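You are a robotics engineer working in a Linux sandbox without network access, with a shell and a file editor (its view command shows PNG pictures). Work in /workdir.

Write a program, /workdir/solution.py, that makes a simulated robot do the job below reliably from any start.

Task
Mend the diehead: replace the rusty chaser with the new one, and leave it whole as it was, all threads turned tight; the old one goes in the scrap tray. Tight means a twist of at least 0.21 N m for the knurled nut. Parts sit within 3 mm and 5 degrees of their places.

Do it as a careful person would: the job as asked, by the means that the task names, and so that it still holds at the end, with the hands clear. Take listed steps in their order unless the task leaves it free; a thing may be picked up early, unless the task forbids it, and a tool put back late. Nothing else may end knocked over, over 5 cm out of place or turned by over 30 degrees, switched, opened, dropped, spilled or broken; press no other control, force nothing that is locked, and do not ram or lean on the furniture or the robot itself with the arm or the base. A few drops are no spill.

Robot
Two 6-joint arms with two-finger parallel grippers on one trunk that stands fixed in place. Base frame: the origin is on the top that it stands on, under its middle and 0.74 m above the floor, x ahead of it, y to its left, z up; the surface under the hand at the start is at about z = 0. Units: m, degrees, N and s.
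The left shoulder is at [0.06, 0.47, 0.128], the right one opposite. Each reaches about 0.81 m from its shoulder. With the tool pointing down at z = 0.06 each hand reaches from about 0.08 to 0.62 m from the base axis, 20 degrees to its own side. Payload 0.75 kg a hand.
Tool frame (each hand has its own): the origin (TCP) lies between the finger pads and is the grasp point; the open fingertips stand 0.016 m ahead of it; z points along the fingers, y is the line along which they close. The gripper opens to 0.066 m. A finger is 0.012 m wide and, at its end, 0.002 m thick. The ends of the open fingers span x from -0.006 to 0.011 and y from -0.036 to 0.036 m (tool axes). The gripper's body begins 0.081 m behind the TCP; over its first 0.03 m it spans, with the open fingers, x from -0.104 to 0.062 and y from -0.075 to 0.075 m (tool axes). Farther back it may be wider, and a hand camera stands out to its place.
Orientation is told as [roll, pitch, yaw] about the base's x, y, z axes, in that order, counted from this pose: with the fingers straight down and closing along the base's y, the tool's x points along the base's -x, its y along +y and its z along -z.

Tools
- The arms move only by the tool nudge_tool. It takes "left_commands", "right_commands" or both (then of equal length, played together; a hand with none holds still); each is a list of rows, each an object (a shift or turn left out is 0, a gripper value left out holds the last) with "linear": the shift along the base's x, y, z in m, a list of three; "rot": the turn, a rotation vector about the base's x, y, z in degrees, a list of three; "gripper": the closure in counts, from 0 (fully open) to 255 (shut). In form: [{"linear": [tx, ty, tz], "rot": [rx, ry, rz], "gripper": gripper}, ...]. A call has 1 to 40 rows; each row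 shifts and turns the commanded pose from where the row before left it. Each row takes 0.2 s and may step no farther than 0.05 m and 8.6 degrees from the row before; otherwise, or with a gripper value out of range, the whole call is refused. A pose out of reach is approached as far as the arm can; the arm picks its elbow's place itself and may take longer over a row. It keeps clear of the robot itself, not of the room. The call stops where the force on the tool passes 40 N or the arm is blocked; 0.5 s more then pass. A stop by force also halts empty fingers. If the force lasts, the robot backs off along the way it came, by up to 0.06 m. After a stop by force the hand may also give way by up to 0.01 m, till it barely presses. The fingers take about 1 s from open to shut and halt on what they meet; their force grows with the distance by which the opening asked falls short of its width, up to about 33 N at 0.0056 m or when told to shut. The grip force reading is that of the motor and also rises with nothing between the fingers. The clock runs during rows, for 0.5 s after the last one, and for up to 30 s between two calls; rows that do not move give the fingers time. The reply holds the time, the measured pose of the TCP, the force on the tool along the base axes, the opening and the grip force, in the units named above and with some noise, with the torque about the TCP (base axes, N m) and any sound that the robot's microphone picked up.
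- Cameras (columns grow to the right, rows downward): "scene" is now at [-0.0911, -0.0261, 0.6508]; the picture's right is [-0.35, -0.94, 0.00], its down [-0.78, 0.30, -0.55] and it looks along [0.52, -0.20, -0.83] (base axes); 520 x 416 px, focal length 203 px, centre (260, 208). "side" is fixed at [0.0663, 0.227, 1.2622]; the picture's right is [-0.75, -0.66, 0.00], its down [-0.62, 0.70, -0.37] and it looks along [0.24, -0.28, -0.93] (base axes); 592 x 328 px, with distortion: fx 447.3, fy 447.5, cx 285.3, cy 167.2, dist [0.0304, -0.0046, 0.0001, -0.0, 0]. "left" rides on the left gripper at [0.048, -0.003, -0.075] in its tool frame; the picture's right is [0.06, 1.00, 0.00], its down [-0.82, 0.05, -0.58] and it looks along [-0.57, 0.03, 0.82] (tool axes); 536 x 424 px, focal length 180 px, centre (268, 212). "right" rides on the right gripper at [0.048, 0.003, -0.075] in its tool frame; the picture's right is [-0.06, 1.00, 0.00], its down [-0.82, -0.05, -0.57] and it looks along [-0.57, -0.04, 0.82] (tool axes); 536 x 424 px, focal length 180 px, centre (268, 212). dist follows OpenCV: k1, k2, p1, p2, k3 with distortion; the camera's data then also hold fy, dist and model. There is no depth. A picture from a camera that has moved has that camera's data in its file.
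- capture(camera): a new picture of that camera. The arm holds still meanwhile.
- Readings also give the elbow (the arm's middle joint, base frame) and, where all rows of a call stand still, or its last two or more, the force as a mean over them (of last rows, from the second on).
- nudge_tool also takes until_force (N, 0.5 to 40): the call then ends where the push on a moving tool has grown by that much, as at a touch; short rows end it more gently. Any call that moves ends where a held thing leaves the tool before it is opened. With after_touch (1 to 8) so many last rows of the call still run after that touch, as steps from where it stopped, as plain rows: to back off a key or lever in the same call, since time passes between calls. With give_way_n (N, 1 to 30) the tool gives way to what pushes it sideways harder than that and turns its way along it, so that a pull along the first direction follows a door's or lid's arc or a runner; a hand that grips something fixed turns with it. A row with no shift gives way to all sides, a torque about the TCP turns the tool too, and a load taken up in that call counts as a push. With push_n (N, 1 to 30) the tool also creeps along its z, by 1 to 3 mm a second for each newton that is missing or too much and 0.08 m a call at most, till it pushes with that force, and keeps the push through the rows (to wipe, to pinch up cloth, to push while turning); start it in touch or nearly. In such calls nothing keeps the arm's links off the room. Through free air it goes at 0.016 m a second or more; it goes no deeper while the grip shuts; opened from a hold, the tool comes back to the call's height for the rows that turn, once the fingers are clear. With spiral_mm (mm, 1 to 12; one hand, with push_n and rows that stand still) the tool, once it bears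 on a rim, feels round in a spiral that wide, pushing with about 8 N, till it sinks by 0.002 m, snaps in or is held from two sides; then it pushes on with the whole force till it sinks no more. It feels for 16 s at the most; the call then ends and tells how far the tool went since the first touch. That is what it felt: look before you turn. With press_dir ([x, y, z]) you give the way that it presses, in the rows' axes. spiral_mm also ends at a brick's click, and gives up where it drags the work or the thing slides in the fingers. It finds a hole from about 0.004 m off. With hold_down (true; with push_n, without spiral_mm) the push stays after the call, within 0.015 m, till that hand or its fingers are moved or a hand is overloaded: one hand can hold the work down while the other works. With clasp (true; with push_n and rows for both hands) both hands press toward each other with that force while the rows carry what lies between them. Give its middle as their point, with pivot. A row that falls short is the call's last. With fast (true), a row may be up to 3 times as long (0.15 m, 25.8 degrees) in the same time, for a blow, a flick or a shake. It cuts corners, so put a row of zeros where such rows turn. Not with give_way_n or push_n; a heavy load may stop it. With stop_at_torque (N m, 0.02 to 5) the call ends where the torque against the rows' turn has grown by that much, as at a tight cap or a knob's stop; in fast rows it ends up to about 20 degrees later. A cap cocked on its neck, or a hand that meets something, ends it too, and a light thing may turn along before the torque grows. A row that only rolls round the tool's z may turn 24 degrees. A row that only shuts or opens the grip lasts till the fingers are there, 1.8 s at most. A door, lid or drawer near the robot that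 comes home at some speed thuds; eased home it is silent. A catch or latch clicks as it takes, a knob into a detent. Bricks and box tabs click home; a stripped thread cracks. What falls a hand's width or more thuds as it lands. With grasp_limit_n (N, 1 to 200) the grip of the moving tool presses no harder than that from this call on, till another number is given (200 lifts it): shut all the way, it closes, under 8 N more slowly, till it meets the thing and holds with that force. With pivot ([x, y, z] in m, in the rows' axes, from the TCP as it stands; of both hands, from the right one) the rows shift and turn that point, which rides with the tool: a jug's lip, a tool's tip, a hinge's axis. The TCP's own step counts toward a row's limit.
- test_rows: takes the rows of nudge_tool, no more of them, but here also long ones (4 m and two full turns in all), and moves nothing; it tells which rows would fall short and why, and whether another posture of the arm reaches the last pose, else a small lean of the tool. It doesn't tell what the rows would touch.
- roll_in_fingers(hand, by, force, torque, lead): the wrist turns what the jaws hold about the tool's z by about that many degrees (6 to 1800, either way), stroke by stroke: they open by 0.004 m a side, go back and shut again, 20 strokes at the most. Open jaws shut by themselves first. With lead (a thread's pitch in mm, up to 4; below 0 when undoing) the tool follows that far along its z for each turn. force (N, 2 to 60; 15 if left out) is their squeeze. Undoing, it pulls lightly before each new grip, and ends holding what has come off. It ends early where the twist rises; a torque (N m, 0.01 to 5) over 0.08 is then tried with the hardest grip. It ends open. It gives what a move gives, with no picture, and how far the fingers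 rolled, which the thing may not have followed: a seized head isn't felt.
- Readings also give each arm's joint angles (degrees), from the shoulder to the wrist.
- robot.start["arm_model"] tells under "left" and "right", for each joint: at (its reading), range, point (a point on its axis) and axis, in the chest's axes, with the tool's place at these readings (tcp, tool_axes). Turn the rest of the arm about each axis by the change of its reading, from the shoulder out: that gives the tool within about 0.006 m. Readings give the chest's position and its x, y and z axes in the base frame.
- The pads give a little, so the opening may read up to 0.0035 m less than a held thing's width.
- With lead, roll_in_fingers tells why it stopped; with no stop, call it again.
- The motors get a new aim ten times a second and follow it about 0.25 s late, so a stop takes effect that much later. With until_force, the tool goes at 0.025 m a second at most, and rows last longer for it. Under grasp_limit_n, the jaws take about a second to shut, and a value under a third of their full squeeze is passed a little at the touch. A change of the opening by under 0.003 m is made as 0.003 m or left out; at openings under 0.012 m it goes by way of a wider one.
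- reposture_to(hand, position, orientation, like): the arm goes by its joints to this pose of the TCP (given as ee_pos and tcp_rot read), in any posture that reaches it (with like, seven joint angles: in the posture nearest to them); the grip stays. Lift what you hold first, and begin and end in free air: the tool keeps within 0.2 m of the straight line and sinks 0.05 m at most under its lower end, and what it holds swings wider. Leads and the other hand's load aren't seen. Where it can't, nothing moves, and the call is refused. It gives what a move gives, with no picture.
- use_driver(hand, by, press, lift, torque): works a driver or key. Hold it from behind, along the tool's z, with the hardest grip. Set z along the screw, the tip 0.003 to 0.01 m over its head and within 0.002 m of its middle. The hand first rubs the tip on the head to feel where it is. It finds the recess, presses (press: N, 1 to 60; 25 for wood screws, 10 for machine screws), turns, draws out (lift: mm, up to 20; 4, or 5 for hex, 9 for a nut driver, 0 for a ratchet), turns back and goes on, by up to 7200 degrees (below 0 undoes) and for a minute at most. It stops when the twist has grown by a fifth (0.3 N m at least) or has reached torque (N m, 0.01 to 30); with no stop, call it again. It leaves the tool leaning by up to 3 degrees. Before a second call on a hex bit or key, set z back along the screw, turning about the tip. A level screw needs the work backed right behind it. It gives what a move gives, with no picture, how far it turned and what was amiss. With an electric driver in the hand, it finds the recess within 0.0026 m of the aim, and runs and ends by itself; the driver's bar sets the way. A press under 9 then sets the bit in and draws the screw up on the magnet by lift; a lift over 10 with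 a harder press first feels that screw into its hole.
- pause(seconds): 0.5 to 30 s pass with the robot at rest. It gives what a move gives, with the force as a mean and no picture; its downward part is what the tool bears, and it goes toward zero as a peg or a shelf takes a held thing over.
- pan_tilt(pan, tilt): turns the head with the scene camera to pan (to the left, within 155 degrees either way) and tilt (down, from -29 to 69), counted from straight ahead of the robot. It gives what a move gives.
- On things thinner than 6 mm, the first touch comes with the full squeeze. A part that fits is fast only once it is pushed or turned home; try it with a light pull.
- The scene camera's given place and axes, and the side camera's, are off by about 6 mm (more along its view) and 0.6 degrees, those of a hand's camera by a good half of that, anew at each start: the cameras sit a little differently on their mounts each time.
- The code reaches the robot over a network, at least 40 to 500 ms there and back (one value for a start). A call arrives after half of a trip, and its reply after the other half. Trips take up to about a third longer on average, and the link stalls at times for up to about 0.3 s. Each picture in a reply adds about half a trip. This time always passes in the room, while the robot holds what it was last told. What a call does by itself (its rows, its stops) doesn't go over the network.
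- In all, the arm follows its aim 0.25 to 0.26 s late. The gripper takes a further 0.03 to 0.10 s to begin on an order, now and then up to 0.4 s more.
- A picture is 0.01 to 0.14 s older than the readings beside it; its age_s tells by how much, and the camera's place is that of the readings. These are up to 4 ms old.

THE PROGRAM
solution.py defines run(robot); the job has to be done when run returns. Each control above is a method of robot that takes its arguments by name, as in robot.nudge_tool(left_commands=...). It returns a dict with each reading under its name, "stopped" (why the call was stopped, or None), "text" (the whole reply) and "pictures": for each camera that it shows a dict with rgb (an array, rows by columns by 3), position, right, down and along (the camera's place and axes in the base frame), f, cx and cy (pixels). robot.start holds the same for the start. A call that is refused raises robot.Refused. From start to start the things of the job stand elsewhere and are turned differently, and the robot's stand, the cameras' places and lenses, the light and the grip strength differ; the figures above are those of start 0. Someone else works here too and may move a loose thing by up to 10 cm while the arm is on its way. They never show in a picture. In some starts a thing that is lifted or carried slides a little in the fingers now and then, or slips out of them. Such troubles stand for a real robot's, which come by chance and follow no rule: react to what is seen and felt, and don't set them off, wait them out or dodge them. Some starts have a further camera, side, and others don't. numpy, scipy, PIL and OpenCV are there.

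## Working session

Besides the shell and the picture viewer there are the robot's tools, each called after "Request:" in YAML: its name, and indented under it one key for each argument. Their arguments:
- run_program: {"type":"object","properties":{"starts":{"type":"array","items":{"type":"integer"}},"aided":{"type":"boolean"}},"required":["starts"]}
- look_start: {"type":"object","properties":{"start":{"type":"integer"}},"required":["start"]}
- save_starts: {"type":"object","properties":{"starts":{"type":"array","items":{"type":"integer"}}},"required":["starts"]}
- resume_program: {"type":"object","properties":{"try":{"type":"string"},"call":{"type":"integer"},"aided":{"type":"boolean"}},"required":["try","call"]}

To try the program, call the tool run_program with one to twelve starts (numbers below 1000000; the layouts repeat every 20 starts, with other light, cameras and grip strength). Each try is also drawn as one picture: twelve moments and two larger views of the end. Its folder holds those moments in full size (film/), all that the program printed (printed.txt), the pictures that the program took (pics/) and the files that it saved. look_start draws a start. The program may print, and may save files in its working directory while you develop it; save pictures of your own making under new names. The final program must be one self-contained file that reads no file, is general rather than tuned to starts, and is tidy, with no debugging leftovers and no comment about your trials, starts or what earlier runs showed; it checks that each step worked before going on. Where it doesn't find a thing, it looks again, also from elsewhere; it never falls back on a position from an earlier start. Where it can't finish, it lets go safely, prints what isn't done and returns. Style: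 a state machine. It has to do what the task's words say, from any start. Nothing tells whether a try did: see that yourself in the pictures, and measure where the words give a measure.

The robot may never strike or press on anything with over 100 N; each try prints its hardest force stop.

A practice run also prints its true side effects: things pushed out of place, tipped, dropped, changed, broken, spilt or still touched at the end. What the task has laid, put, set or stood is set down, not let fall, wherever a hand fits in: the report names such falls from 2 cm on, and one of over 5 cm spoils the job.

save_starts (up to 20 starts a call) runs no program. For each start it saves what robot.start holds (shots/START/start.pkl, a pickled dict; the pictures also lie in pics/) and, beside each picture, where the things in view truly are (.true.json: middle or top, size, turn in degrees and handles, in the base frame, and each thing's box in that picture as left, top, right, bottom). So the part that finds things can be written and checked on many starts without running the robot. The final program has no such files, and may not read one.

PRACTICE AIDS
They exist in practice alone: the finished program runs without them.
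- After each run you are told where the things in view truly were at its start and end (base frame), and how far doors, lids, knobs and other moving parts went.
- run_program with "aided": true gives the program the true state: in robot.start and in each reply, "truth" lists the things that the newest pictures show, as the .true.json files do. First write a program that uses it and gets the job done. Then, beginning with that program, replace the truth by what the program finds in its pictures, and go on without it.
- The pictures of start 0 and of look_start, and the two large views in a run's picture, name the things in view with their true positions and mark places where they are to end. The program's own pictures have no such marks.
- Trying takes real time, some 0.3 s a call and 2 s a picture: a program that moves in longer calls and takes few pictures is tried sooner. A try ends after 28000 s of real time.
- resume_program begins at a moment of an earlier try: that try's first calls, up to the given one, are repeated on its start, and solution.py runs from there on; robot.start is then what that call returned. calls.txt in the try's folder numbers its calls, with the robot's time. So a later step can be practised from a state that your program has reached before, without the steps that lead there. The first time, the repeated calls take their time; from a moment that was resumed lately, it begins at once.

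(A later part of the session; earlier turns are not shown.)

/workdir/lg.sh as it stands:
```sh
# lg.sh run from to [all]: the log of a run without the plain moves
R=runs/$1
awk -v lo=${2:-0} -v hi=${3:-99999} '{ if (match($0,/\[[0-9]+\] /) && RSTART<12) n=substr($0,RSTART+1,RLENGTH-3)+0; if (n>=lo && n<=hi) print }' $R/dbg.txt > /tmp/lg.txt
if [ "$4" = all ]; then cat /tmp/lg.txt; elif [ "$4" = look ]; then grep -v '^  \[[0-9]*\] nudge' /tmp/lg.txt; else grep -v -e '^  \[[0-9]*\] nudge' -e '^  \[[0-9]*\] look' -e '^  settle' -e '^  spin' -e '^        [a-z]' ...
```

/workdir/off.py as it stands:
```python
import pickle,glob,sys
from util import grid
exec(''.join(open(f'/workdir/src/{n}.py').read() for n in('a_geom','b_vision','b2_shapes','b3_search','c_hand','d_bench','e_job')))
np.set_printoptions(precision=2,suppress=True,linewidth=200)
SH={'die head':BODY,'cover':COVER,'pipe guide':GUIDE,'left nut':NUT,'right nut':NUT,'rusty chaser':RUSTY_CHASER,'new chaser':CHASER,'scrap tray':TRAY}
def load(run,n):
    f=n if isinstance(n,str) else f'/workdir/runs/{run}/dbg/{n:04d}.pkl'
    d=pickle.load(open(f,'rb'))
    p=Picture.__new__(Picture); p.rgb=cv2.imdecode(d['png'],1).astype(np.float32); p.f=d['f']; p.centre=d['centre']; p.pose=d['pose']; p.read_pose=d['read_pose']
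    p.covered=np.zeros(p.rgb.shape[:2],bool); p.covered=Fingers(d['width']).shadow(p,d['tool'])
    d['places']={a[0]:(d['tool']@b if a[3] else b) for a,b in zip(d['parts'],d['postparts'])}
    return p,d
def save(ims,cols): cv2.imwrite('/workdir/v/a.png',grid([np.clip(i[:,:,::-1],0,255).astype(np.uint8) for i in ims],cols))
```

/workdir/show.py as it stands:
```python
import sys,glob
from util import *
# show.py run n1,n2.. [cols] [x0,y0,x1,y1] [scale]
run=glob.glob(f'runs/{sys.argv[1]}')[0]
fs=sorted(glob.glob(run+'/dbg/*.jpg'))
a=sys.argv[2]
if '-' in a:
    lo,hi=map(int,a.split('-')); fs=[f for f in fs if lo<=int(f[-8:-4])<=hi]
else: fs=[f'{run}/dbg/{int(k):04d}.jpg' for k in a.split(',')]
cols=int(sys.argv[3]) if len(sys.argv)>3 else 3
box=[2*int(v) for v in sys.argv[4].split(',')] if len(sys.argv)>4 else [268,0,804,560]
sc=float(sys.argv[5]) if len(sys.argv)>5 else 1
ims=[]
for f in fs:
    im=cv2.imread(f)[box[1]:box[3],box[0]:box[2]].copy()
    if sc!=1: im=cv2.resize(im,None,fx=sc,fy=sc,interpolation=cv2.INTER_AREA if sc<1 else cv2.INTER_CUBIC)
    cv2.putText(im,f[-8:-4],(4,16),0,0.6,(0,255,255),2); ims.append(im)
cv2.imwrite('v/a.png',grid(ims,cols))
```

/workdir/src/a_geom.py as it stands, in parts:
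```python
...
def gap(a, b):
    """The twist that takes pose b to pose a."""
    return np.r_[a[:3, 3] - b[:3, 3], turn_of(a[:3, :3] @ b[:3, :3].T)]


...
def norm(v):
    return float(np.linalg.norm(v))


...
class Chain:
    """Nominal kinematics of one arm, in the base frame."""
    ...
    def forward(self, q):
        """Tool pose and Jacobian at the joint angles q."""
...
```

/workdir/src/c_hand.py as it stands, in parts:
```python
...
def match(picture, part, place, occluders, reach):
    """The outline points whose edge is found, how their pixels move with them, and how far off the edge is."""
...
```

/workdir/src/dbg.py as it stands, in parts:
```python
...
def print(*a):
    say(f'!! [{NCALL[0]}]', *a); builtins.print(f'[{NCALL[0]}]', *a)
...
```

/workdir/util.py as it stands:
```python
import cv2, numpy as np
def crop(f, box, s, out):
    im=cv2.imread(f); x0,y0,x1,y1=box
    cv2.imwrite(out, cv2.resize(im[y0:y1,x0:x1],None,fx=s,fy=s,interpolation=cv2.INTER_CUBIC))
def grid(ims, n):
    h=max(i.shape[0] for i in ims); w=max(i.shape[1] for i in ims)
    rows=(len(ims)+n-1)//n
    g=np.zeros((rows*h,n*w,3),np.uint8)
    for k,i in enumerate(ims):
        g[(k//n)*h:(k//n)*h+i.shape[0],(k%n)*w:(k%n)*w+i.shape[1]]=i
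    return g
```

```bash
cd /workdir && ls runs/027_start0/dbg | grep jpg | sed -n '/0320/,/0345/p' | tr '\n' ' '; python3 show.py 027_start0 326-345 4 60,0,476,330 0.5
```

```text
0320.jpg 0322.jpg 0324.jpg 0326.jpg 0328.jpg 0330.jpg 0335.jpg 0344.jpg 0346.jpg 0348.jpg 0350.jpg 0352.jpg 0354.jpg 0356.jpg 0358.jpg 0360.jpg 0362.jpg 0367.jpg 0376.jpg 0378.jpg 0380.jpg 0382.jpg 0384.jpg 0386.jpg 0388.jpg 0390.jpg 0392.jpg 0394.jpg 0399.jpg 0407.jpg 0409.jpg 0411.jpg 0413.jpg 0415.jpg 0417.jpg 0419.jpg 0421.jpg 0423.jpg 0425.jpg 0430.jpg 0439.jpg 0441.jpg 0443.jpg 0445.jpg 0447.jpg 0449.jpg 0451.jpg 0453.jpg 0455.jpg 0457.jpg 0462.jpg 0470.jpg 0472.jpg 0474.jpg 0476.jpg 0478.jpg 0480.jpg 0482.jpg 0484.jpg 0486.jpg 0488.jpg 0493.jpg 0510.jpg 0517.jpg 0525.jpg 0527.jpg 0529.jpg 0531.jpg 0533.jpg 0535.jpg 0537.jpg 0540.jpg 0543.jpg 0545.jpg 0548.jpg 0550.jpg 0552.jpg 0555.jpg 0558.jpg 0568.jpg 0571.jpg 0573.jpg 0579.jpg 0583.jpg 0588.jpg 0593.jpg 0596.jpg 0601.jpg 0605.jpg 0607.jpg 0624.jpg 0630.jpg 0632.jpg 0635.jpg 0639.jpg 0643.jpg 0645.jpg 0652.jpg 0656.jpg 0659.jpg 0663.jpg 0666.jpg 0668.jpg 0678.jpg 0682.jpg 0685.jpg 0689.jpg 0692.jpg 0694.jpg 0704.jpg 0712.jpg 0720.jpg 0729.jpg 0738.jpg 0746.jpg 0754.jpg 0778.jpg 0782.jpg 0785.jpg 0789.jpg 0792.jpg 0794.jpg 0808.jpg 0816.jpg 0823.jpg 0831.jpg 0838.jpg 0845.jpg 0854.jpg 0891.jpg 0895.jpg 0898.jpg 0902.jpg 0912.jpg 0914.jpg 0916.jpg 0918.jpg 0920.jpg 0922.jpg 0924.jpg 0926.jpg 0928.jpg 0930.jpg 0932.jpg 0934.jpg 0937.jpg 0940.jpg 0946.jpg 0948.jpg 0950.jpg 0952.jpg 0954.jpg 0956.jpg 0958.jpg 0960.jpg 0962.jpg 0964.jpg 0966.jpg 0968.jpg 0971.jpg 0974.jpg 0978.jpg 0982.jpg 0984.jpg 0991.jpg 0994.jpg 0996.jpg 0998.jpg 1000.jpg 1001.jpg 
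```

View /workdir/v/a.png

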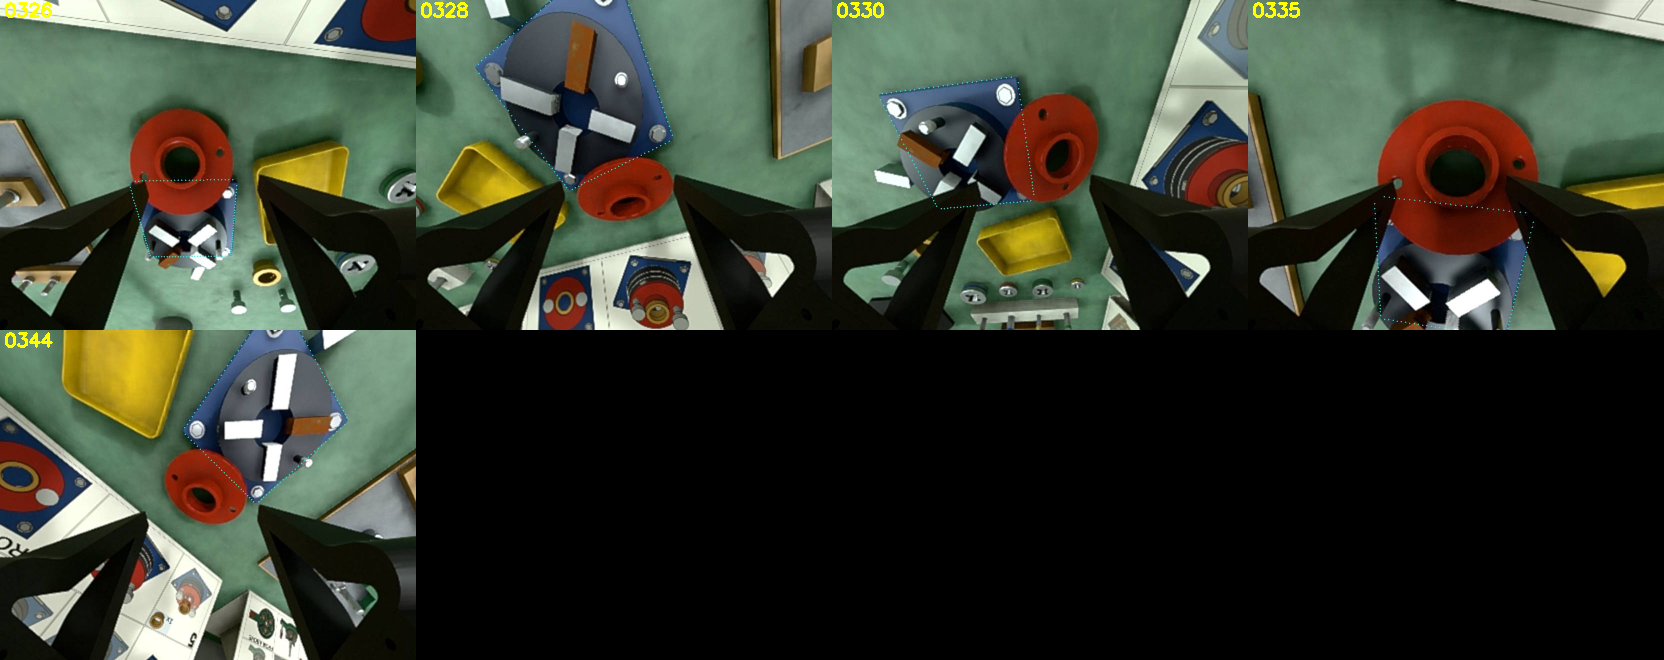

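```bash
cd /workdir && W=200 sh lg.sh 027_start0 507 556 all | grep -v "look r" | head -40;  W=200 sh lg.sh 027_start0 523 560
```

```text
  [507] nudge 1  t=1443.4 r [0.4692, -0.0706, 0.0485] [-8.5, -0.4, -168.0] F[-1.4, -2.2, 0.6] M[0.12, -0.09, -0.03] w=0.0526 g=32.8
  * [507] hold cover right [-3.4  0.  21.8] [23.6  0. ] w=0.0526 g=32.8 q=[  42.   47.   51.    8.   78. -152.]
  [508] nudge 8  t=1445.7 r [0.467, -0.0728, 0.0605] [-7.7, -1.3, -168.0] F[0.1, 0.4, -7.1] M[0.1, -0.09, -0.03] w=0.0526 g=33.1
  [509] nudge 5  t=1447.4 r [0.4688, -0.0692, 0.0738] [-8.5, -0.8, -167.4] F[1.9, 1.4, -6.3] M[0.05, -0.05, -0.01] w=0.0526 g=32.6
  [511] nudge 4  t=1449.4 r [0.4636, -0.0759, 0.1693] [-9.3, 0.1, -166.6] F[-6.7, -6.5, -7.7] M[0.03, -0.07, -0.05] w=0.0526 g=32.8
  [512] nudge 27  t=1451.0 r [0.4237, -0.0818, 0.0925] [-1.0, -10.4, 176.7] F[-4.3, -3.8, -4.8] M[0.12, -0.06, 0.0] w=0.0526 g=32.5
  STOP [512] stopped in row 4 (right hand): the arm was blocked; the commanded pose is now the measured one [-4.3, -3.8, -4.8] [0.12, -0.06, 0.0]
!! [512] remove_cover: the right hand was stopped: stopped in row 4 (right hand): the arm was blocked; the commanded pose is now the measured one
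  [513] nudge 7  t=1453.1 r [0.4249, -0.0828, 0.1125] [-1.1, -10.4, 177.0] F[-6.1, -4.3, -5.5] M[0.05, -0.13, 0.04] w=0.0526 g=33.1
  * [514] spot cover base [  34.2 -160.2] yaw -156
  [515] nudge 14  t=1457.0 r [0.0406, -0.1561, 0.1122] [0.5, -11.6, 175.0] F[-0.4, 3.8, -3.9] M[-0.08, -0.02, 0.0] w=0.0523 g=31.6
  [516] nudge 2  t=1458.1 r [0.0391, -0.1578, 0.0938] [1.2, -11.7, 175.3] F[-0.9, 0.3, -1.9] M[-0.08, -0.02, 0.04] w=0.0523 g=32.2
  [518] nudge 5  t=1460.2 r [0.0426, -0.155, 0.0648] [0.6, -11.3, 174.7] F[0.1, 0.5, -3.1] M[-0.06, -0.02, 0.05] w=0.0523 g=31.8
  settle 0 [1.7 0.9 1.9] [-0.  -0.1 -0.2]
  [519] nudge 10  t=1462.9 r [0.0409, -0.1557, 0.0497] [0.4, -11.1, 174.7] F[-0.4, -0.4, -3.1] M[-0.09, -0.03, 0.03] w=0.0523 g=32.4
  * let_go cover [ 0.   0.  -5.2] [ 0.2 -0.2 -0. ] [-0.4, -0.4, -3.1]
  [520] nudge 1  t=1463.8 r [0.0409, -0.1556, 0.0497] [0.3, -11.1, 174.7] F[0.4, -0.4, -4.5] M[-0.05, 0.04, -0.02] w=0.0523 g=31.9
  [521] nudge 1  t=1464.9 r [0.041, -0.1538, 0.0499] [-0.2, -11.1, 174.8] F[0.5, 2.0, -0.8] M[-0.11, 0.01, 0.03] w=0.066 g=0.0
  [522] nudge 7  t=1467.0 r [0.0408, -0.1516, 0.0829] [-1.2, -11.3, 175.0] F[0.2, -0.3, -2.8] M[0.07, 0.02, -0.04] w=0.066 g=0.1
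CK 522 lost cover
!! [522] LOST cover last [-318.  -90.] [([-310.0, -94.0, 79.0], -84.0, 11)]
  [523] nudge 3  t=1468.3 r [0.0396, -0.1525, 0.1424] [-1.2, -11.5, 175.7] F[0.9, 1.3, -3.2] M[0.09, 0.03, -0.03] w=0.066 g=0.1
  [524] nudge 14  t=1471.9 r [0.0386, -0.1907, 0.1888] [3.3, -1.5, 90.5] F[0.4, 0.0, -2.5] M[0.1, 0.03, 0.01] w=0.066 g=0.0
  [526] nudge 11  t=1475.3 r [0.0659, -0.1656, 0.189] [-0.6, -3.0, 159.5] F[-0.2, -2.4, -1.3] M[0.12, 0.06, -0.02] w=0.066 g=0.0
  [528] nudge 10  t=1478.4 r [0.0541, -0.1342, 0.1909] [-3.4, -1.4, -131.8] F[-0.8, -2.2, -1.2] M[0.06, -0.01, -0.01] w=0.066 g=0.0
  [530] nudge 29  t=1485.3 r [0.0128, -0.1726, 0.1925] [2.3, 2.7, 22.2] F[-1.4, 4.0, 1.4] M[-0.07, -0.05, 0.04] w=0.066 g=0.0
  [532] nudge 10  t=1488.5 r [0.0142, -0.1372, 0.1879] [-1.8, 2.5, -46.8] F[0.2, -2.7, -1.1] M[0.08, 0.01, -0.03] w=0.066 g=0.1
  * [533] survey red cpu 21.5 n=3 [-312.  -91.   11.] t1 s1.03 f0.91 o1.0; [-311.  -90.   11.] t0 s1.02 f0.91 o1.0; [-311.  -89.   11.] t0 s1.03 f0.92 o1.0; [-495.    0.   11.] t0 s-0.14 f-0.19 o0.2; 
  [534] nudge 20  t=1523.4 r [0.0396, -0.2118, 0.1399] [2.9, -1.1, 90.2] F[-0.6, 2.6, 1.6] M[-0.07, 0.03, -0.04] w=0.066 g=0.1
  [536] nudge 12  t=1527.0 r [0.091, -0.1748, 0.1344] [-0.5, -2.9, 158.6] F[0.3, -2.3, -1.3] M[-0.06, 0.01, 0.01] w=0.066 g=0.0
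  [538] nudge 2  t=1528.6 r [0.0917, -0.1737, 0.142] [-0.9, -2.8, 158.9] F[0.3, 0.5, -2.0] M[0.14, 0.01, -0.01] w=0.066 g=0.1
  [539] nudge 10  t=1531.3 r [0.0714, -0.1161, 0.1347] [-2.9, -0.9, -132.4] F[-0.6, -3.7, 0.4] M[0.04, 0.02, -0.01] w=0.066 g=0.0
  [541] nudge 2  t=1532.9 r [0.0711, -0.1165, 0.1421] [-3.0, -0.9, -132.2] F[-0.1, 1.2, -2.6] M[0.08, -0.05, 0.03] w=0.066 g=0.1
  [542] nudge 30  t=1539.7 r [-0.0121, -0.1848, 0.1378] [2.3, 2.9, 21.9] F[-1.3, 2.1, 0.8] M[-0.08, 0.02, 0.02] w=0.066 g=0.0
  [544] nudge 10  t=1542.9 r [0.0114, -0.1251, 0.1344] [-1.8, 2.6, -47.3] F[-0.2, -3.2, -0.1] M[0.05, 0.04, 0.0] w=0.066 g=0.0
  * [545] survey red cpu 3.8 n=1 [-311.  -90.   11.] t1 s1.54 f0.91 o1.0;
  [546] nudge 2  t=1550.4 r [0.0127, -0.1244, 0.1429] [-1.8, 2.8, -47.8] F[-0.3, 0.2, -2.2] M[0.11, -0.05, 0.04] w=0.066 g=0.1
  [547] nudge 29  t=1557.0 r [0.0667, -0.1644, 0.1517] [-0.6, -3.1, 158.8] F[-0.5, 2.2, 0.0] M[0.1, -0.03, 0.01] w=0.066 g=0.1
        cover [-312.   -89.6    0. ]  yaw 5.6 | err [-0.  1. -0.] Tyaw -84.0 Ttilt 0
  [549] nudge 21  t=1562.6 r [0.0084, -0.1714, 0.148] [2.0, 2.7, 21.6] F[0.0, -1.4, -0.1] M[-0.04, -0.01, 0.01] w=0.066 g=0.1
  * [533] survey red cpu 21.5 n=3 [-312.  -91.   11.] t1 s1.03 f0.91 o1.0; [-311.  -90.   11.] t0 s1.02 f0.91 o1.0; [-311.  -89.   11.] t0 s1.03 f0.92 o1.0; [-495.    0.   11.] t0 s-0.14 f-0.19 o0.2; 
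  * [545] survey red cpu 3.8 n=1 [-311.  -90.   11.] t1 s1.54 f0.91 o1.0;
  * [550] confirm cover True [-312.1  -90.2]
  * [550] examine True cover mid [-312.  -90.   10.] tilt 0 z [0. 0. 1.] x [0.99 0.1  0.  ] seated False | err [-0.  1. -0.] Tyaw -84.0 Ttilt 0
  * [550] seek cover mid [-312.  -90.   10.] tilt 0 z [0. 0. 1.] x [0.99 0.1  0.  ] seated False | err [-0.  1. -0.] Tyaw -84.0 Ttilt 0
  * [550] locate cover
CK 550 remove_cover t=1562.6 cpu=926
CK 550 find_rusty_chaser t=1562.6 cpu=926
CK 552 scrap_rusty_chaser t=1567.5 cpu=926
```

```bash
cd /workdir && ls runs/027_start0/pics | grep scene | tr '\n' ' '; ls runs/027_start0/film
```

```text
000_scene.json 000_scene.png 005_scene.json 005_scene.png 006_scene.json 006_scene.png 096_scene.json 096_scene.png 201_scene.json 201_scene.png 299_scene.json 299_scene.png 375_scene.json 375_scene.png 409_scene.json 409_scene.png 442_scene.json 442_scene.png 474_scene.json 474_scene.png 507_scene.json 507_scene.png 539_scene.json 539_scene.png 563_scene.json 563_scene.png 671_scene.json 671_scene.png 00_0s.png
01_50s.png
02_115s.png
03_240s.png
04_400s.png
05_648s.png
06_866s.png
07_1067s.png
08_1302s.png
09_1680s.png
10_2070s.png
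11_2563s.png
```

View /workdir/runs/027_start0/film.png

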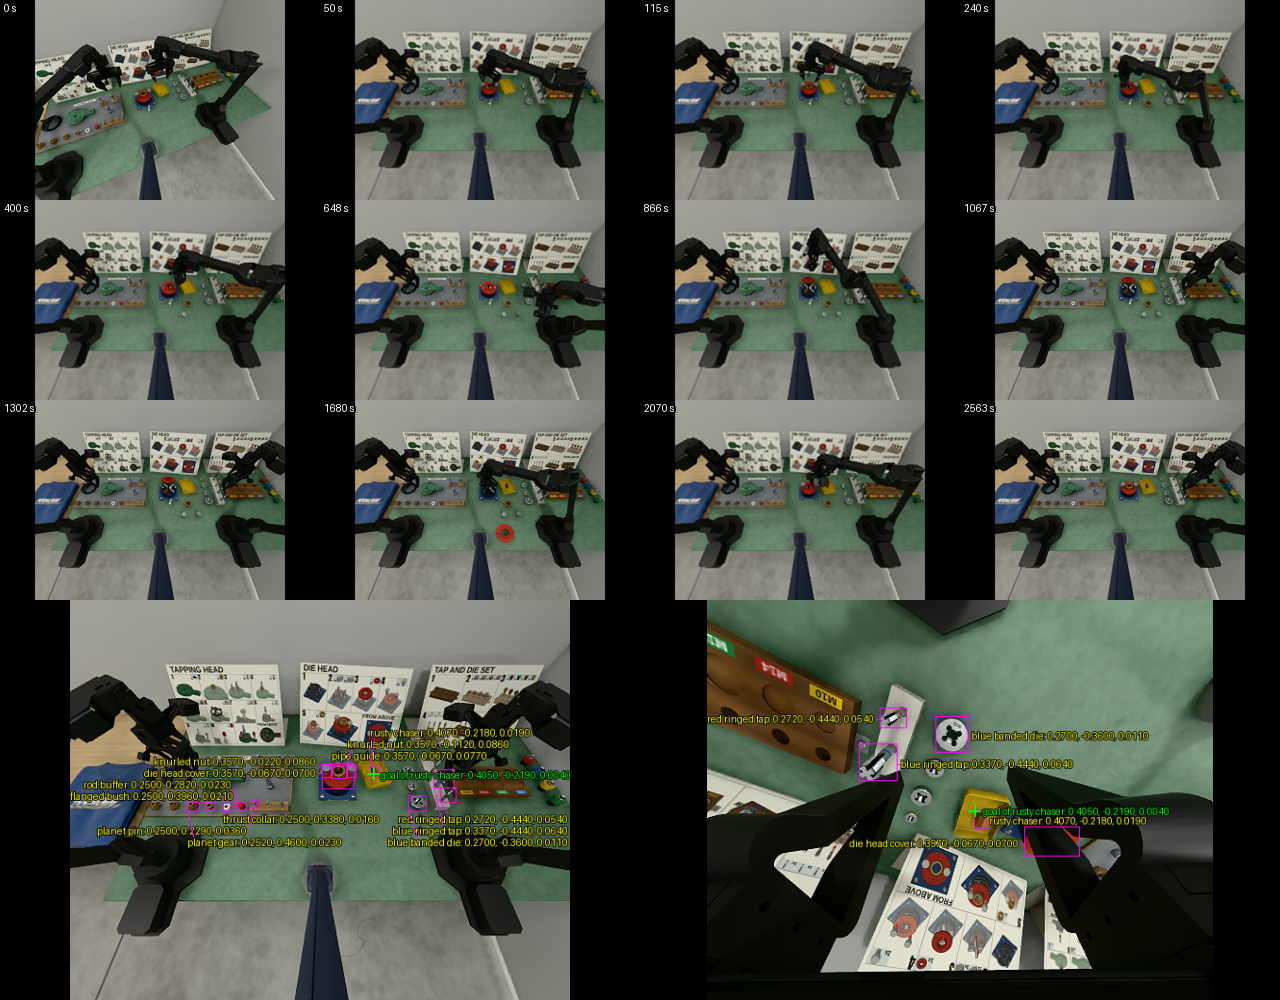

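```bash
cd /workdir && cat > t19.py <<'EOF'
from off import *
run,ns=sys.argv[1],[int(a) for a in sys.argv[2].split(',')]
D=pickle.load(open(f'runs/{run}/drives.pkl','rb'))
st=pickle.load(open(f'shots/{run.split("start")[1]}/start.pkl','rb'))
for d in D:
    if d['n'] in ns:
        c=Chain(st,d['side']); print(d['n'],d['k'],d['stopped'],d['F'])
        for q in [d['q0'],*d['joints'][:8],d['q1']]:
            m=c.forward(q)[0]; print(np.degrees(q).round(0),(m[:3,3]*1000).round(),m[:3,2])
EOF
python3 t19.py 027_start0 511,512; sed -n 510,513p runs/027_start0/calls.txt | cut -c1-1200
```

```text
511 {} None [-6.7, -6.5, -7.7]
[  42.   47.   46.    8.   83. -152.] [469. -69.  74.] [-0.05  0.14 -0.99]
[  42.   46.   43.    8.   88. -151.] [467. -72. 103.] [-0.05  0.14 -0.99]
[  42.   46.   38.    8.   93. -151.] [465. -74. 133.] [-0.05  0.14 -0.99]
[  42.   47.   30.    8.  100. -150.] [464. -77. 163.] [-0.05  0.14 -0.99]
[  41.   46.   30.    8.   99. -150.] [464. -76. 169.] [-0.04  0.16 -0.99]
512 {'opening': None} stopped in row 4 (right hand): the arm was blocked; the commanded pose is now the measured one [-4.3, -3.8, -4.8]
[  41.   46.   30.    8.   99. -150.] [464. -76. 169.] [-0.04  0.16 -0.99]
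[  42.   41.   39.    8.   96. -143.] [447. -79. 169.] [-0.05  0.15 -0.99]
[  43.   37.   46.    9.   94. -137.] [431. -82. 169.] [-0.07  0.14 -0.99]
[  44.   34.   51.    9.   93. -129.] [415. -84. 168.] [-0.09  0.13 -0.99]
[  45.   31.   56.    9.   91. -122.] [399. -87. 168.] [-0.1   0.13 -0.99]
[  46.   29.   60.   10.   91. -115.] [383. -90. 168.] [-0.12  0.12 -0.99]
[  47.   27.   64.   10.   90. -108.] [366. -93. 168.] [-0.14  0.11 -0.98]
[  48.   24.   68.   10.   89. -101.] [350. -96. 167.] [-0.15  0.1  -0.98]
[ 49.  22.  71.  11.  89. -93.] [334. -99. 167.] [-0.17  0.09 -0.98]
[  44.   45.   47.    8.   94. -133.] [424. -82.  92.] [-0.18  0.03 -0.98]
510 1447.6 s capture
511 1449.4 s nudge_tool
512 1451.0 s nudge_tool
513 1453.1 s nudge_tool
```

```bash
cd /workdir && cat src/a_geom.py > solution.py && cat >> solution.py <<'EOF'
import pickle
def run(robot):
    D=pickle.load(open('/workdir/runs/027_start0/drives.pkl','rb'))
    st=pickle.load(open('/workdir/shots/0/start.pkl','rb'))
    d=[d for d in D if d['n']==512][0]
    c=Chain(st,'right')
    def show(r): print(r['t'],r['right_ee_pos'],r['right_joint angles'],r['right_contact_force'],r['stopped'], [l for l in r['text'].split('\n') if not l.startswith(('t:','left_','right_','chest','head'))])
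    show(robot.start)
    P=[c.forward(q)[0] for q in [d['q0'],*d['joints']]]
    rows=[]
    for a,b in zip(P,P[1:]):
        g=gap(b,a); rows.append({'linear':g[:3].tolist(),'rot':np.degrees(g[3:]).tolist()})
    for k in range(4):
        show(robot.nudge_tool(right_commands=rows[k:k+1]))
EOF
```

```text
(no output)
```

Request:
resume_program:
  try: "027_start0"
  call: 511

```text
start 0: the program ran to its end; ended at 1453 s after 4 calls; force stops 5, the hardest at 47 N; side effects: dh cover is still touched; picture: runs/028_start0/film.png
truly, at the start (base frame, m): chaser middle [0.381, -0.091, 0.045], turned -45.0 degrees; chaser middle [0.381, -0.043, 0.045], turned 45.0 degrees; new chaser middle [0.265, -0.078, 0.015], turned -21.0 degrees; die head cover middle [0.357, -0.067, 0.07], turned -90.0 degrees; pipe guide middle [0.357, -0.067, 0.077], turned -90.0 degrees; knurled nut middle [0.357, -0.022, 0.086], turned -90.0 degrees; knurled nut middle [0.357, -0.112, 0.086], turned -90.0 degrees; scrap tray top [0.405, -0.219, 0.004], turned 15.0 degrees; stop rod middle [0.424, 0.15, 0.059], turned -90.0 degrees; taper shank middle [0.337, 0.19, 0.047], turned -90.0 degrees; planet pin middle [0.25, 0.135, 0.036], turned -90.0 degrees; planet pin middle [0.25, 0.182, 0.036], turned -90.0 degrees; sun gear spindle middle [0.424, 0.23, 0.058], turned -90.0 degrees; scrap tray middle [0.405, -0.219, 0.015], turned 15.0 degrees; planet pin middle [0.25, 0.229, 0.036], turned -90.0 degrees; blue banded die middle [0.27, -0.36, 0.011], turned -90.0 degrees
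truly, at the end (base frame, m): chaser middle [0.381, -0.091, 0.045], turned -45.0 degrees; chaser middle [0.38, -0.043, 0.045], turned 45.0 degrees; new chaser middle [0.265, -0.078, 0.015], turned -21.0 degrees; chaser middle [0.333, -0.091, 0.045], turned -135.0 degrees; die head cover middle [0.403, -0.092, 0.066], turned -99.0 degrees; pipe guide middle [0.246, -0.203, 0.014], turned -90.0 degrees; knurled nut middle [0.156, -0.158, 0.02], turned 29.0 degrees; knurled nut middle [0.16, -0.258, 0.02], turned 32.0 degrees; rusty chaser middle [0.333, -0.043, 0.045], turned 135.0 degrees; scrap tray top [0.405, -0.219, 0.004], turned 15.0 degrees; scrap tray middle [0.405, -0.219, 0.015], turned 15.0 degrees; flanged bush middle [0.25, 0.396, 0.021], turned -90.0 degrees; thrust collar middle [0.25, 0.338, 0.016], turned -90.0 degrees; rod buffer middle [0.25, 0.282, 0.023], turned -90.0 degrees; stop rod middle [0.424, 0.15, 0.059], turned -90.0 degrees; planet pin middle [0.25, 0.229, 0.036], turned -90.0 degrees
1449.4 [0.4635, -0.076, 0.1695] [41.4, 45.8, 0.0, 30.4, 8.3, 99.3, -150.3] [-7.3, -6.1, -7.3] None ["right joints allow a turn about the tool's z of: [320.0, -20.0]", 'stops so far: 5, the hardest at 47 N']
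1450.3 [0.4498, -0.0768, 0.1364] [42.3, 45.5, 0.0, 37.2, 8.3, 97.2, -143.2] [13.4, 12.0, -3.9] None ["right joints allow a turn about the tool's z of: [310.0, -30.0]", 'stops so far: 5, the hardest at 47 N']
1451.6 [0.4342, -0.0822, 0.0979] [43.0, 45.8, 0.0, 44.2, 8.2, 95.3, -136.6] [-1.9, -2.1, -4.1] stopped in row 1 (right hand): the arm was blocked; the commanded pose is now the measured one ["right joints allow a turn about the tool's z of: [310.0, -30.0]", 'stops so far: 6, the hardest at 47 N', 'stopped in row 1 (right hand): the arm was blocked; the commanded pose is now the measured one']
1452.4 [0.4167, -0.0854, 0.0784] [43.8, 44.8, 0.0, 50.1, 8.9, 93.5, -130.1] [6.3, 6.1, -4.7] None ["right joints allow a turn about the tool's z of: [300.0, -40.0]", 'stops so far: 6, the hardest at 47 N']
1453.3 [0.4027, -0.0897, 0.0815] [44.1, 41.3, 0.0, 56.0, 9.9, 91.3, -123.1] [6.2, 6.2, -3.9] None ["right joints allow a turn about the tool's z of: [290.0, -50.0]", 'stops so far: 6, the hardest at 47 N']
```

```bash
cd /workdir && cat > t20.py <<'EOF'
from off import *
import re
import matplotlib; 
EOF
python3 t20.py; cat > t20.py <<'EOF'
from off import *
import re,os
R=[]
for run in sorted(glob.glob('runs/02[3-7]_start*')):
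    if not os.path.exists(run+'/drives.pkl'): continue
    D=pickle.load(open(run+'/drives.pkl','rb'))
    k=int(run.split("start")[1])
    st=pickle.load(open(f'shots/{k%20}/start.pkl','rb'))
    C={s:Chain(st,s) for s in('left','right')}
    M={}
    for l in open(run+'/dbg.txt'):
        m=re.match(r'  \[(\d+)\] nudge.* F(\[.*?\]) M(\[.*?\])',l)
        if m: M[int(m[1])]=np.r_[eval(m[2]),eval(m[3])]
    for d in D:
        if d['n'] in M:
            c=C[d['side']]; m,J=c.forward(d['q1']); tau=J.T@M[d['n']]
            R.append((int(run[5:8]),k,d['n'],norm(m[:2,3]-c.points[0,:2]),tau[1],tau[2],d['w'],d['g'],np.degrees(d['q1'][1]-d['joints'][-1][1]),np.degrees(d['q1'][1]),d['side']=='left',np.degrees(d['joints'][-1][1]-d['q0'][1]),m[2,3]))
R=np.array(R); np.save('/tmp/R.npy',R)
im=np.full((700,1000,3),255,np.uint8)
for r in R:
    col=(0,0,255) if abs(r[6]-0.0525)<0.0012 and r[7]>10 else (255,0,0) if r[7]>10 else (0,160,0)
    cv2.circle(im,(int((r[3]-0.2)*2000),int(500-r[4]*40)),1,col,-1)
for t in range(-4,13,2): cv2.putText(im,str(t),(0,500-t*40),0,0.5,(0,0,0)); im[500-t*40,::6]=0
for x in np.arange(0.25,0.7,0.05): cv2.putText(im,'%.2f'%x,(int((x-0.2)*2000),690),0,0.5,(0,0,0)); im[::6,int((x-0.2)*2000)]=0
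cv2.imwrite('v/a.png',im)
EOF
python3 t20.py
```

```text
Traceback (most recent call last):
  File "/workdir/t20.py", line 3, in <module>
    import matplotlib;
    ^^^^^^^^^^^^^^^^^
ModuleNotFoundError: No module named 'matplotlib'
```

View /workdir/v/a.png

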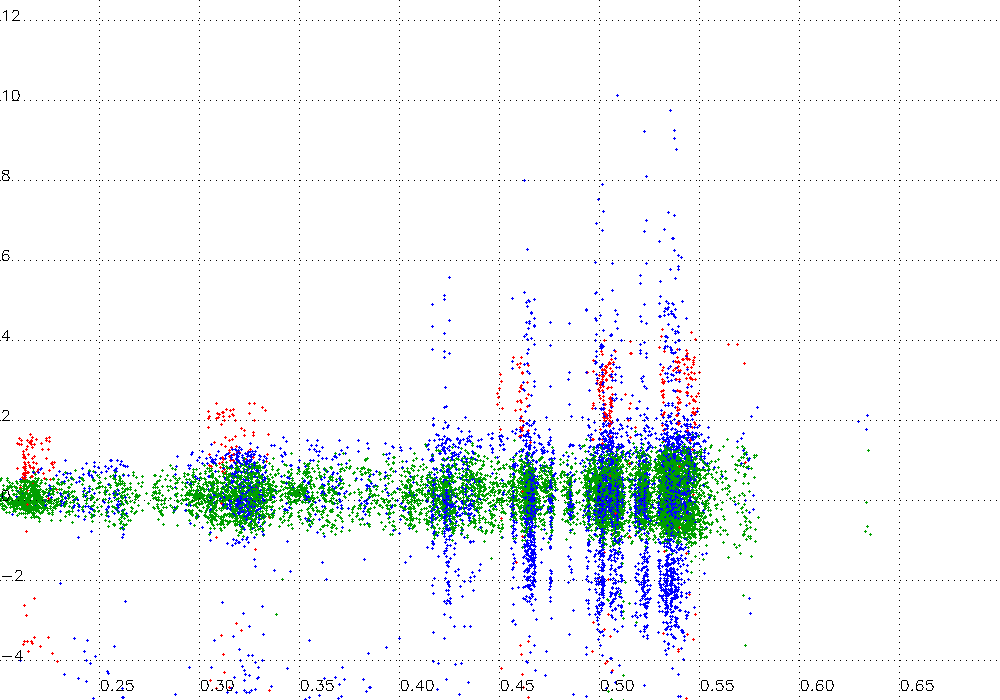

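```bash
cd /workdir && cat src/a_geom.py > solution.py && cat >> solution.py <<'EOF'
import pickle
def run(robot):
    D=pickle.load(open('/workdir/runs/027_start0/drives.pkl','rb'))
    st=pickle.load(open('/workdir/shots/0/start.pkl','rb'))
    d=[d for d in D if d['n']==512][0]
    c=Chain(st,'right')
    def show(r): print(r['t'],r['right_ee_pos'],r['right_joint angles'],r['right_contact_force'],r['right_moment'],r['right_elbow'],r['stopped'])
    show(robot.start)
    P=[c.forward(q)[0] for q in [d['q0'],*d['joints']]]
    rows=[]
    for a,b in zip(P,P[1:]):
        g=gap(b,a); rows.append({'linear':g[:3].tolist(),'rot':np.degrees(g[3:]).tolist()})
    print(np.round(rows[0]['linear'],4),np.round(rows[0]['rot'],2))
    print(robot.test_rows(right_commands=rows[:6])['text'][:600])
    show(robot.nudge_tool(right_commands=rows[:1]))
    show(robot.pause(seconds=1))
    show(robot.pause(seconds=2))
    show(robot.nudge_tool(right_commands=[{'linear':[0,0,0]}]*3))
    for k in range(4): show(robot.nudge_tool(right_commands=[{'linear':[0,0,0.005]}]*2))
EOF
```

```text
(no output)
```

Request:
resume_program:
  try: "027_start0"
  call: 511

```text
start 0: the program ran to its end; ended at 1461 s after 9 calls; force stops 0; side effects: dh cover is still touched; picture: runs/029_start0/film.png
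truly, at the start (base frame, m): chaser middle [0.381, -0.091, 0.045], turned -45.0 degrees; chaser middle [0.381, -0.043, 0.045], turned 45.0 degrees; new chaser middle [0.265, -0.078, 0.015], turned -21.0 degrees; die head cover middle [0.357, -0.067, 0.07], turned -90.0 degrees; pipe guide middle [0.357, -0.067, 0.077], turned -90.0 degrees; knurled nut middle [0.357, -0.022, 0.086], turned -90.0 degrees; knurled nut middle [0.357, -0.112, 0.086], turned -90.0 degrees; scrap tray top [0.405, -0.219, 0.004], turned 15.0 degrees; stop rod middle [0.424, 0.15, 0.059], turned -90.0 degrees; taper shank middle [0.337, 0.19, 0.047], turned -90.0 degrees; planet pin middle [0.25, 0.135, 0.036], turned -90.0 degrees; planet pin middle [0.25, 0.182, 0.036], turned -90.0 degrees; sun gear spindle middle [0.424, 0.23, 0.058], turned -90.0 degrees; scrap tray middle [0.405, -0.219, 0.015], turned 15.0 degrees; planet pin middle [0.25, 0.229, 0.036], turned -90.0 degrees; blue banded die middle [0.27, -0.36, 0.011], turned -90.0 degrees
truly, at the end (base frame, m): chaser middle [0.381, -0.091, 0.045], turned -45.0 degrees; chaser middle [0.381, -0.043, 0.045], turned 45.0 degrees; new chaser middle [0.265, -0.078, 0.015], turned -21.0 degrees; chaser middle [0.333, -0.091, 0.045], turned -135.0 degrees; die head cover middle [0.449, -0.08, 0.189], turned -80.0 degrees; pipe guide middle [0.246, -0.203, 0.014], turned -90.0 degrees; knurled nut middle [0.156, -0.158, 0.02], turned 29.0 degrees; knurled nut middle [0.16, -0.258, 0.02], turned 32.0 degrees; rusty chaser middle [0.333, -0.043, 0.045], turned 135.0 degrees; scrap tray top [0.405, -0.219, 0.004], turned 15.0 degrees; flanged bush middle [0.25, 0.396, 0.021], turned -90.0 degrees; thrust collar middle [0.25, 0.338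, 0.016], turned -90.0 degrees; rod buffer middle [0.25, 0.282, 0.023], turned -90.0 degrees; die head leaflet middle [0.66, -0.129, 0.133], turned -96.0 degrees; scrap tray middle [0.405, -0.219, 0.015], turned 15.0 degrees; planet pin middle [0.25, 0.229, 0.036], turned -90.0 degrees
1449.4 [0.4635, -0.076, 0.1695] [41.4, 45.8, 0.0, 30.4, 8.3, 99.3, -150.3] [-7.3, -6.1, -7.3] [0.06, -0.09, -0.04] [0.2519, -0.2998, 0.295] None
[-0.0163 -0.0028 -0.0003] [-0.71  2.   -6.37]
every row is in reach
1450.5 [0.4491, -0.0771, 0.1506] [42.4, 43.9, 0.0, 37.4, 8.1, 97.2, -143.3] [7.7, 6.9, -3.1] [-0.06, 0.04, 0.03] [0.2451, -0.301, 0.303] None
1452.2 [0.4486, -0.0768, 0.1528] [42.5, 43.6, 0.0, 37.5, 8.0, 97.2, -143.2] [7.5, 7.7, -3.1] [-0.04, 0.1, 0.02] [0.2438, -0.301, 0.3039] None
1454.8 [0.4486, -0.0768, 0.1528] [42.5, 43.6, 0.0, 37.5, 8.0, 97.2, -143.2] [8.1, 7.9, -3.3] [-0.06, 0.12, 0.01] [0.2438, -0.301, 0.3039] None
1456.1 [0.4486, -0.0768, 0.1528] [42.5, 43.6, 0.0, 37.5, 8.0, 97.2, -143.2] [7.5, 7.6, -2.6] [-0.05, 0.12, 0.03] [0.2438, -0.301, 0.3039] None
1457.2 [0.4481, -0.0777, 0.1708] [42.4, 43.3, 0.0, 34.4, 8.0, 99.6, -142.9] [-2.9, -3.1, -6.0] [0.05, -0.07, -0.02] [0.244, -0.302, 0.305] None
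1458.4 [0.4474, -0.0793, 0.1905] [42.4, 43.4, 0.0, 30.5, 8.0, 102.6, -142.6] [-5.5, -5.1, -7.2] [0.07, -0.1, 0.03] [0.244, -0.302, 0.305] None
1459.5 [0.448, -0.0795, 0.2004] [42.4, 45.9, 0.0, 23.9, 8.1, 106.7, -142.0] [-5.2, -4.9, -6.7] [0.03, -0.09, -0.05] [0.2499, -0.2971, 0.294] None
1460.5 [0.449, -0.0793, 0.2064] [42.3, 49.1, 0.0, 16.3, 8.3, 110.9, -141.4] [-1.8, -1.9, -5.2] [0.07, -0.11, -0.03] [0.256, -0.291, 0.2791] None
```

```bash
cd /workdir && python3 - <<'EOF'
import numpy as np
np.set_printoptions(precision=3,suppress=True,linewidth=200)
R=np.load('/tmp/R.npy')
print('run st n reach tauS tauE w g lag q1 left dq z')
a=R[np.argsort(-R[:,8])][:25]; print(a)
a=R[np.argsort(-R[:,4])][:8]; print(a)
EOF
```

```text
run st n reach tauS tauE w g lag q1 left dq z
[[ 27.      0.    512.      0.532   2.625   2.393   0.053  32.5    43.066  44.662   0.    -44.168   0.092]
 [ 26.      1.    263.      0.401  -0.076   0.056   0.     24.1    31.293   9.431   0.    -53.361   0.13 ]
 [ 27.     17.     47.      0.551  -0.696  -0.452   0.066   0.      6.102  54.898   0.     -2.169   0.16 ]
 [ 25.     19.     20.      0.555   0.233   0.24    0.066   0.      5.4    52.69    0.     -0.043   0.181]
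 [ 23.      7.    196.      0.526  -0.461  -0.045   0.066   0.      4.249  49.082   0.     -1.108   0.219]
 [ 25.     17.    204.      0.537  -0.045  -0.377   0.066   0.      3.862  50.49    0.      2.386   0.188]
 [ 23.     17.      7.      0.556   0.125   0.416   0.066   0.      3.517  52.066   1.      4.58    0.172]
 [ 27.      0.    347.      0.547   0.635   0.291   0.066   0.1     3.47   51.668   0.      1.63    0.199]
 [ 27.      1.     31.      0.549   0.086   0.274   0.066   0.      3.171  50.816   0.      8.467   0.193]
 [ 26.      1.     31.      0.549  -0.48    0.044   0.066   0.1     3.111  50.988   0.      8.107   0.193]
 [ 25.      1.     30.      0.55    0.128   0.323   0.066   0.      3.093  50.632   0.      7.668   0.193]
 [ 24.     13.    259.      0.566   1.096   1.36    0.026   0.      3.072  52.195   0.     77.558   0.139]
 [ 23.      7.     72.      0.526  -0.159  -0.587   0.066   0.      3.008  47.783   0.     -1.625   0.209]
 [ 27.     17.     45.      0.539  -0.009  -0.537   0.066   0.1     2.92   50.964   0.      4.052   0.177]
 [ 27.      0.    351.      0.549   0.063   0.227   0.066   0.2     2.888  50.69    0.      2.738   0.195]
 [ 27.     17.      8.      0.556   0.221   0.535   0.066   0.      2.807  51.638   1.      5.03    0.172]
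 [ 27.      0.    393.      0.567  -0.046   0.347   0.066   0.1     2.791  54.74    0.      9.307   0.15 ]
 [ 23.      7.    112.      0.526   0.312   0.255   0.066   0.1     2.752  47.501   0.     -0.763   0.21 ]
 [ 27.      1.      8.      0.558  -0.138   0.275   0.066   0.      2.639  52.298   1.      6.196   0.171]
 [ 25.     17.    171.      0.542   0.051   0.328   0.066   0.      2.635  48.421   1.      8.092   0.193]
 [ 23.      7.    224.      0.534  -0.773  -0.468   0.066   0.      2.534  48.584   0.     72.177   0.195]
 [ 23.      7.     92.      0.554  -0.008   0.371   0.066   0.      2.503  52.662   0.     75.811   0.154]
 [ 23.      7.     36.      0.534  -0.771  -0.397   0.066   0.      2.396  48.618   0.     72.597   0.194]
 [ 25.     17.    226.      0.537  -0.292  -0.253   0.066   0.      2.387  50.508   0.      2.586   0.19 ]
 [ 26.      0.     12.      0.544   0.451   1.115   0.066   0.1     2.334  48.199   1.     -0.109   0.176]]
[[ 25.      1.    497.      0.509  10.124   4.143   0.029  32.9     0.802  31.978   0.     -0.796   0.11 ]
 [ 25.      1.    387.      0.535   9.73    4.289   0.029  32.7     0.769  39.004   1.     -0.754   0.108]
 [ 26.      0.    145.      0.537   9.242   4.3     0.029  33.1     0.767  39.      0.     -0.751   0.111]
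 [ 24.      9.    491.      0.522   9.212   3.096   0.028  33.4     0.99   35.099   0.     -1.208   0.107]
 [ 27.      0.    699.      0.537   9.03    3.952   0.029  33.1     0.7    38.403   0.     -0.751   0.111]
 [ 24.     12.    409.      0.538   8.754   4.282   0.027  32.6     0.78   38.516   1.     -0.756   0.106]
 [ 24.     10.    480.      0.523   8.076   2.434   0.029  32.8     0.743  35.566   0.     -0.773   0.106]
 [ 23.      8.    120.      0.462   7.985   4.727   0.029  32.5     0.977  23.643   1.     -0.865   0.11 ]]
```

```bash
cd /workdir && python3 - <<'EOF'
import numpy as np
np.set_printoptions(precision=3,suppress=True,linewidth=200)
R=np.load('/tmp/R.npy')
print('run st n reach tauS tauE lag q1 left dq z')
c=(abs(R[:,6]-0.0525)<0.0012)&(R[:,7]>10)&(R[:,3]>0.535)&(R[:,11]<-0.5)
print(R[c][:,[0,1,2,3,4,5,8,9,10,11,12]][:30])
c=(R[:,3]>0.56)&(R[:,11]<-2)
print(R[c][:,[0,1,2,3,4,5,8,9,10,11,12]][:12])
EOF
cat src/a_geom.py > solution.py && cat >> solution.py <<'EOF'
import pickle
def run(robot):
    st=pickle.load(open('/workdir/shots/0/start.pkl','rb'))
    c=Chain(st,'right')
    def show(r): print(r['t'],r['right_ee_pos'],r['right_joint angles'],r['right_contact_force'],r['stopped']); return r
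    r=show(robot.start)
    q=np.radians(r['right_joint angles'])[Chain.JOINTS]-np.radians([0,1.8,1.5,0,0,0])
    def go(dq):
        nonlocal q
        n=q+np.radians(dq); g=gap(c.forward(n)[0],c.forward(q)[0]); q=n
        print(dq,end=' '); show(robot.nudge_tool(right_commands=[{'linear':g[:3].tolist(),'rot':np.degrees(g[3:]).tolist()}]))
    for k in range(5): go([0,-3,0,0,0,0])
    for k in range(5): go([0,3,0,0,0,0])
    for k in range(3): go([0,-4,7,0,-3,0])
EOF
```

```text
run st n reach tauS tauE lag q1 left dq z
[[ 24.      1.    379.      0.547   2.179  -0.505  -0.298  40.361   0.     -0.502   0.101]
 [ 25.     14.    349.      0.543   1.718  -1.063   0.404  41.967   0.     -0.946   0.1  ]
 [ 25.      2.    357.      0.539   1.948  -0.544   0.842  41.906   0.     -0.873   0.097]
 [ 25.      2.    359.      0.539   2.551  -0.133   0.043  41.133   0.     -0.816   0.101]
 [ 26.      2.    500.      0.54    1.923  -0.655   0.787  41.63    0.     -0.843   0.096]
 [ 26.      2.    502.      0.539   2.44   -0.119  -0.18   40.644   0.     -0.806   0.103]
 [ 27.      0.    508.      0.569   3.877   1.974   0.697  47.085   0.     -0.806   0.061]
 [ 27.      0.    509.      0.572   3.405   1.388   0.629  47.017   0.     -0.697   0.074]
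 [ 27.      1.    940.      0.547   2.147  -0.383   0.155  41.164   0.     -0.887   0.097]
 [ 27.     17.    268.      0.543   3.732   1.636   0.474  45.084   0.     -0.546   0.104]]
[[ 24.     10.    255.      0.578  -1.049  -2.107   0.316  52.683   0.     -2.133   0.082]
 [ 24.     10.    266.      0.568  -0.101  -1.408  -0.074  48.629   0.     -3.804   0.116]
 [ 24.      4.    348.      0.56   -0.685  -1.575   1.929  49.849   1.     -9.67    0.137]
 [ 24.      6.    309.      0.561   0.59   -1.17    1.09   49.337   0.     -3.442   0.126]
 [ 25.     18.    287.      0.573  -0.021  -1.759   0.045  51.026   1.     -3.704   0.072]
 [ 27.      0.    342.      0.561   0.707   0.357  -0.155  28.054   0.     -5.16    0.156]
 [ 27.      0.    374.      0.568   0.885   0.552   0.271  36.803   0.     -4.666   0.153]
 [ 27.      0.    405.      0.57    0.991   0.359   0.24   31.084   0.     -4.577   0.154]
 [ 27.      0.    437.      0.569   0.997   0.45   -0.153  35.805   0.     -5.244   0.151]
 [ 27.      0.    468.      0.571   1.344   0.481   0.658  32.533   0.     -5.257   0.154]]
```

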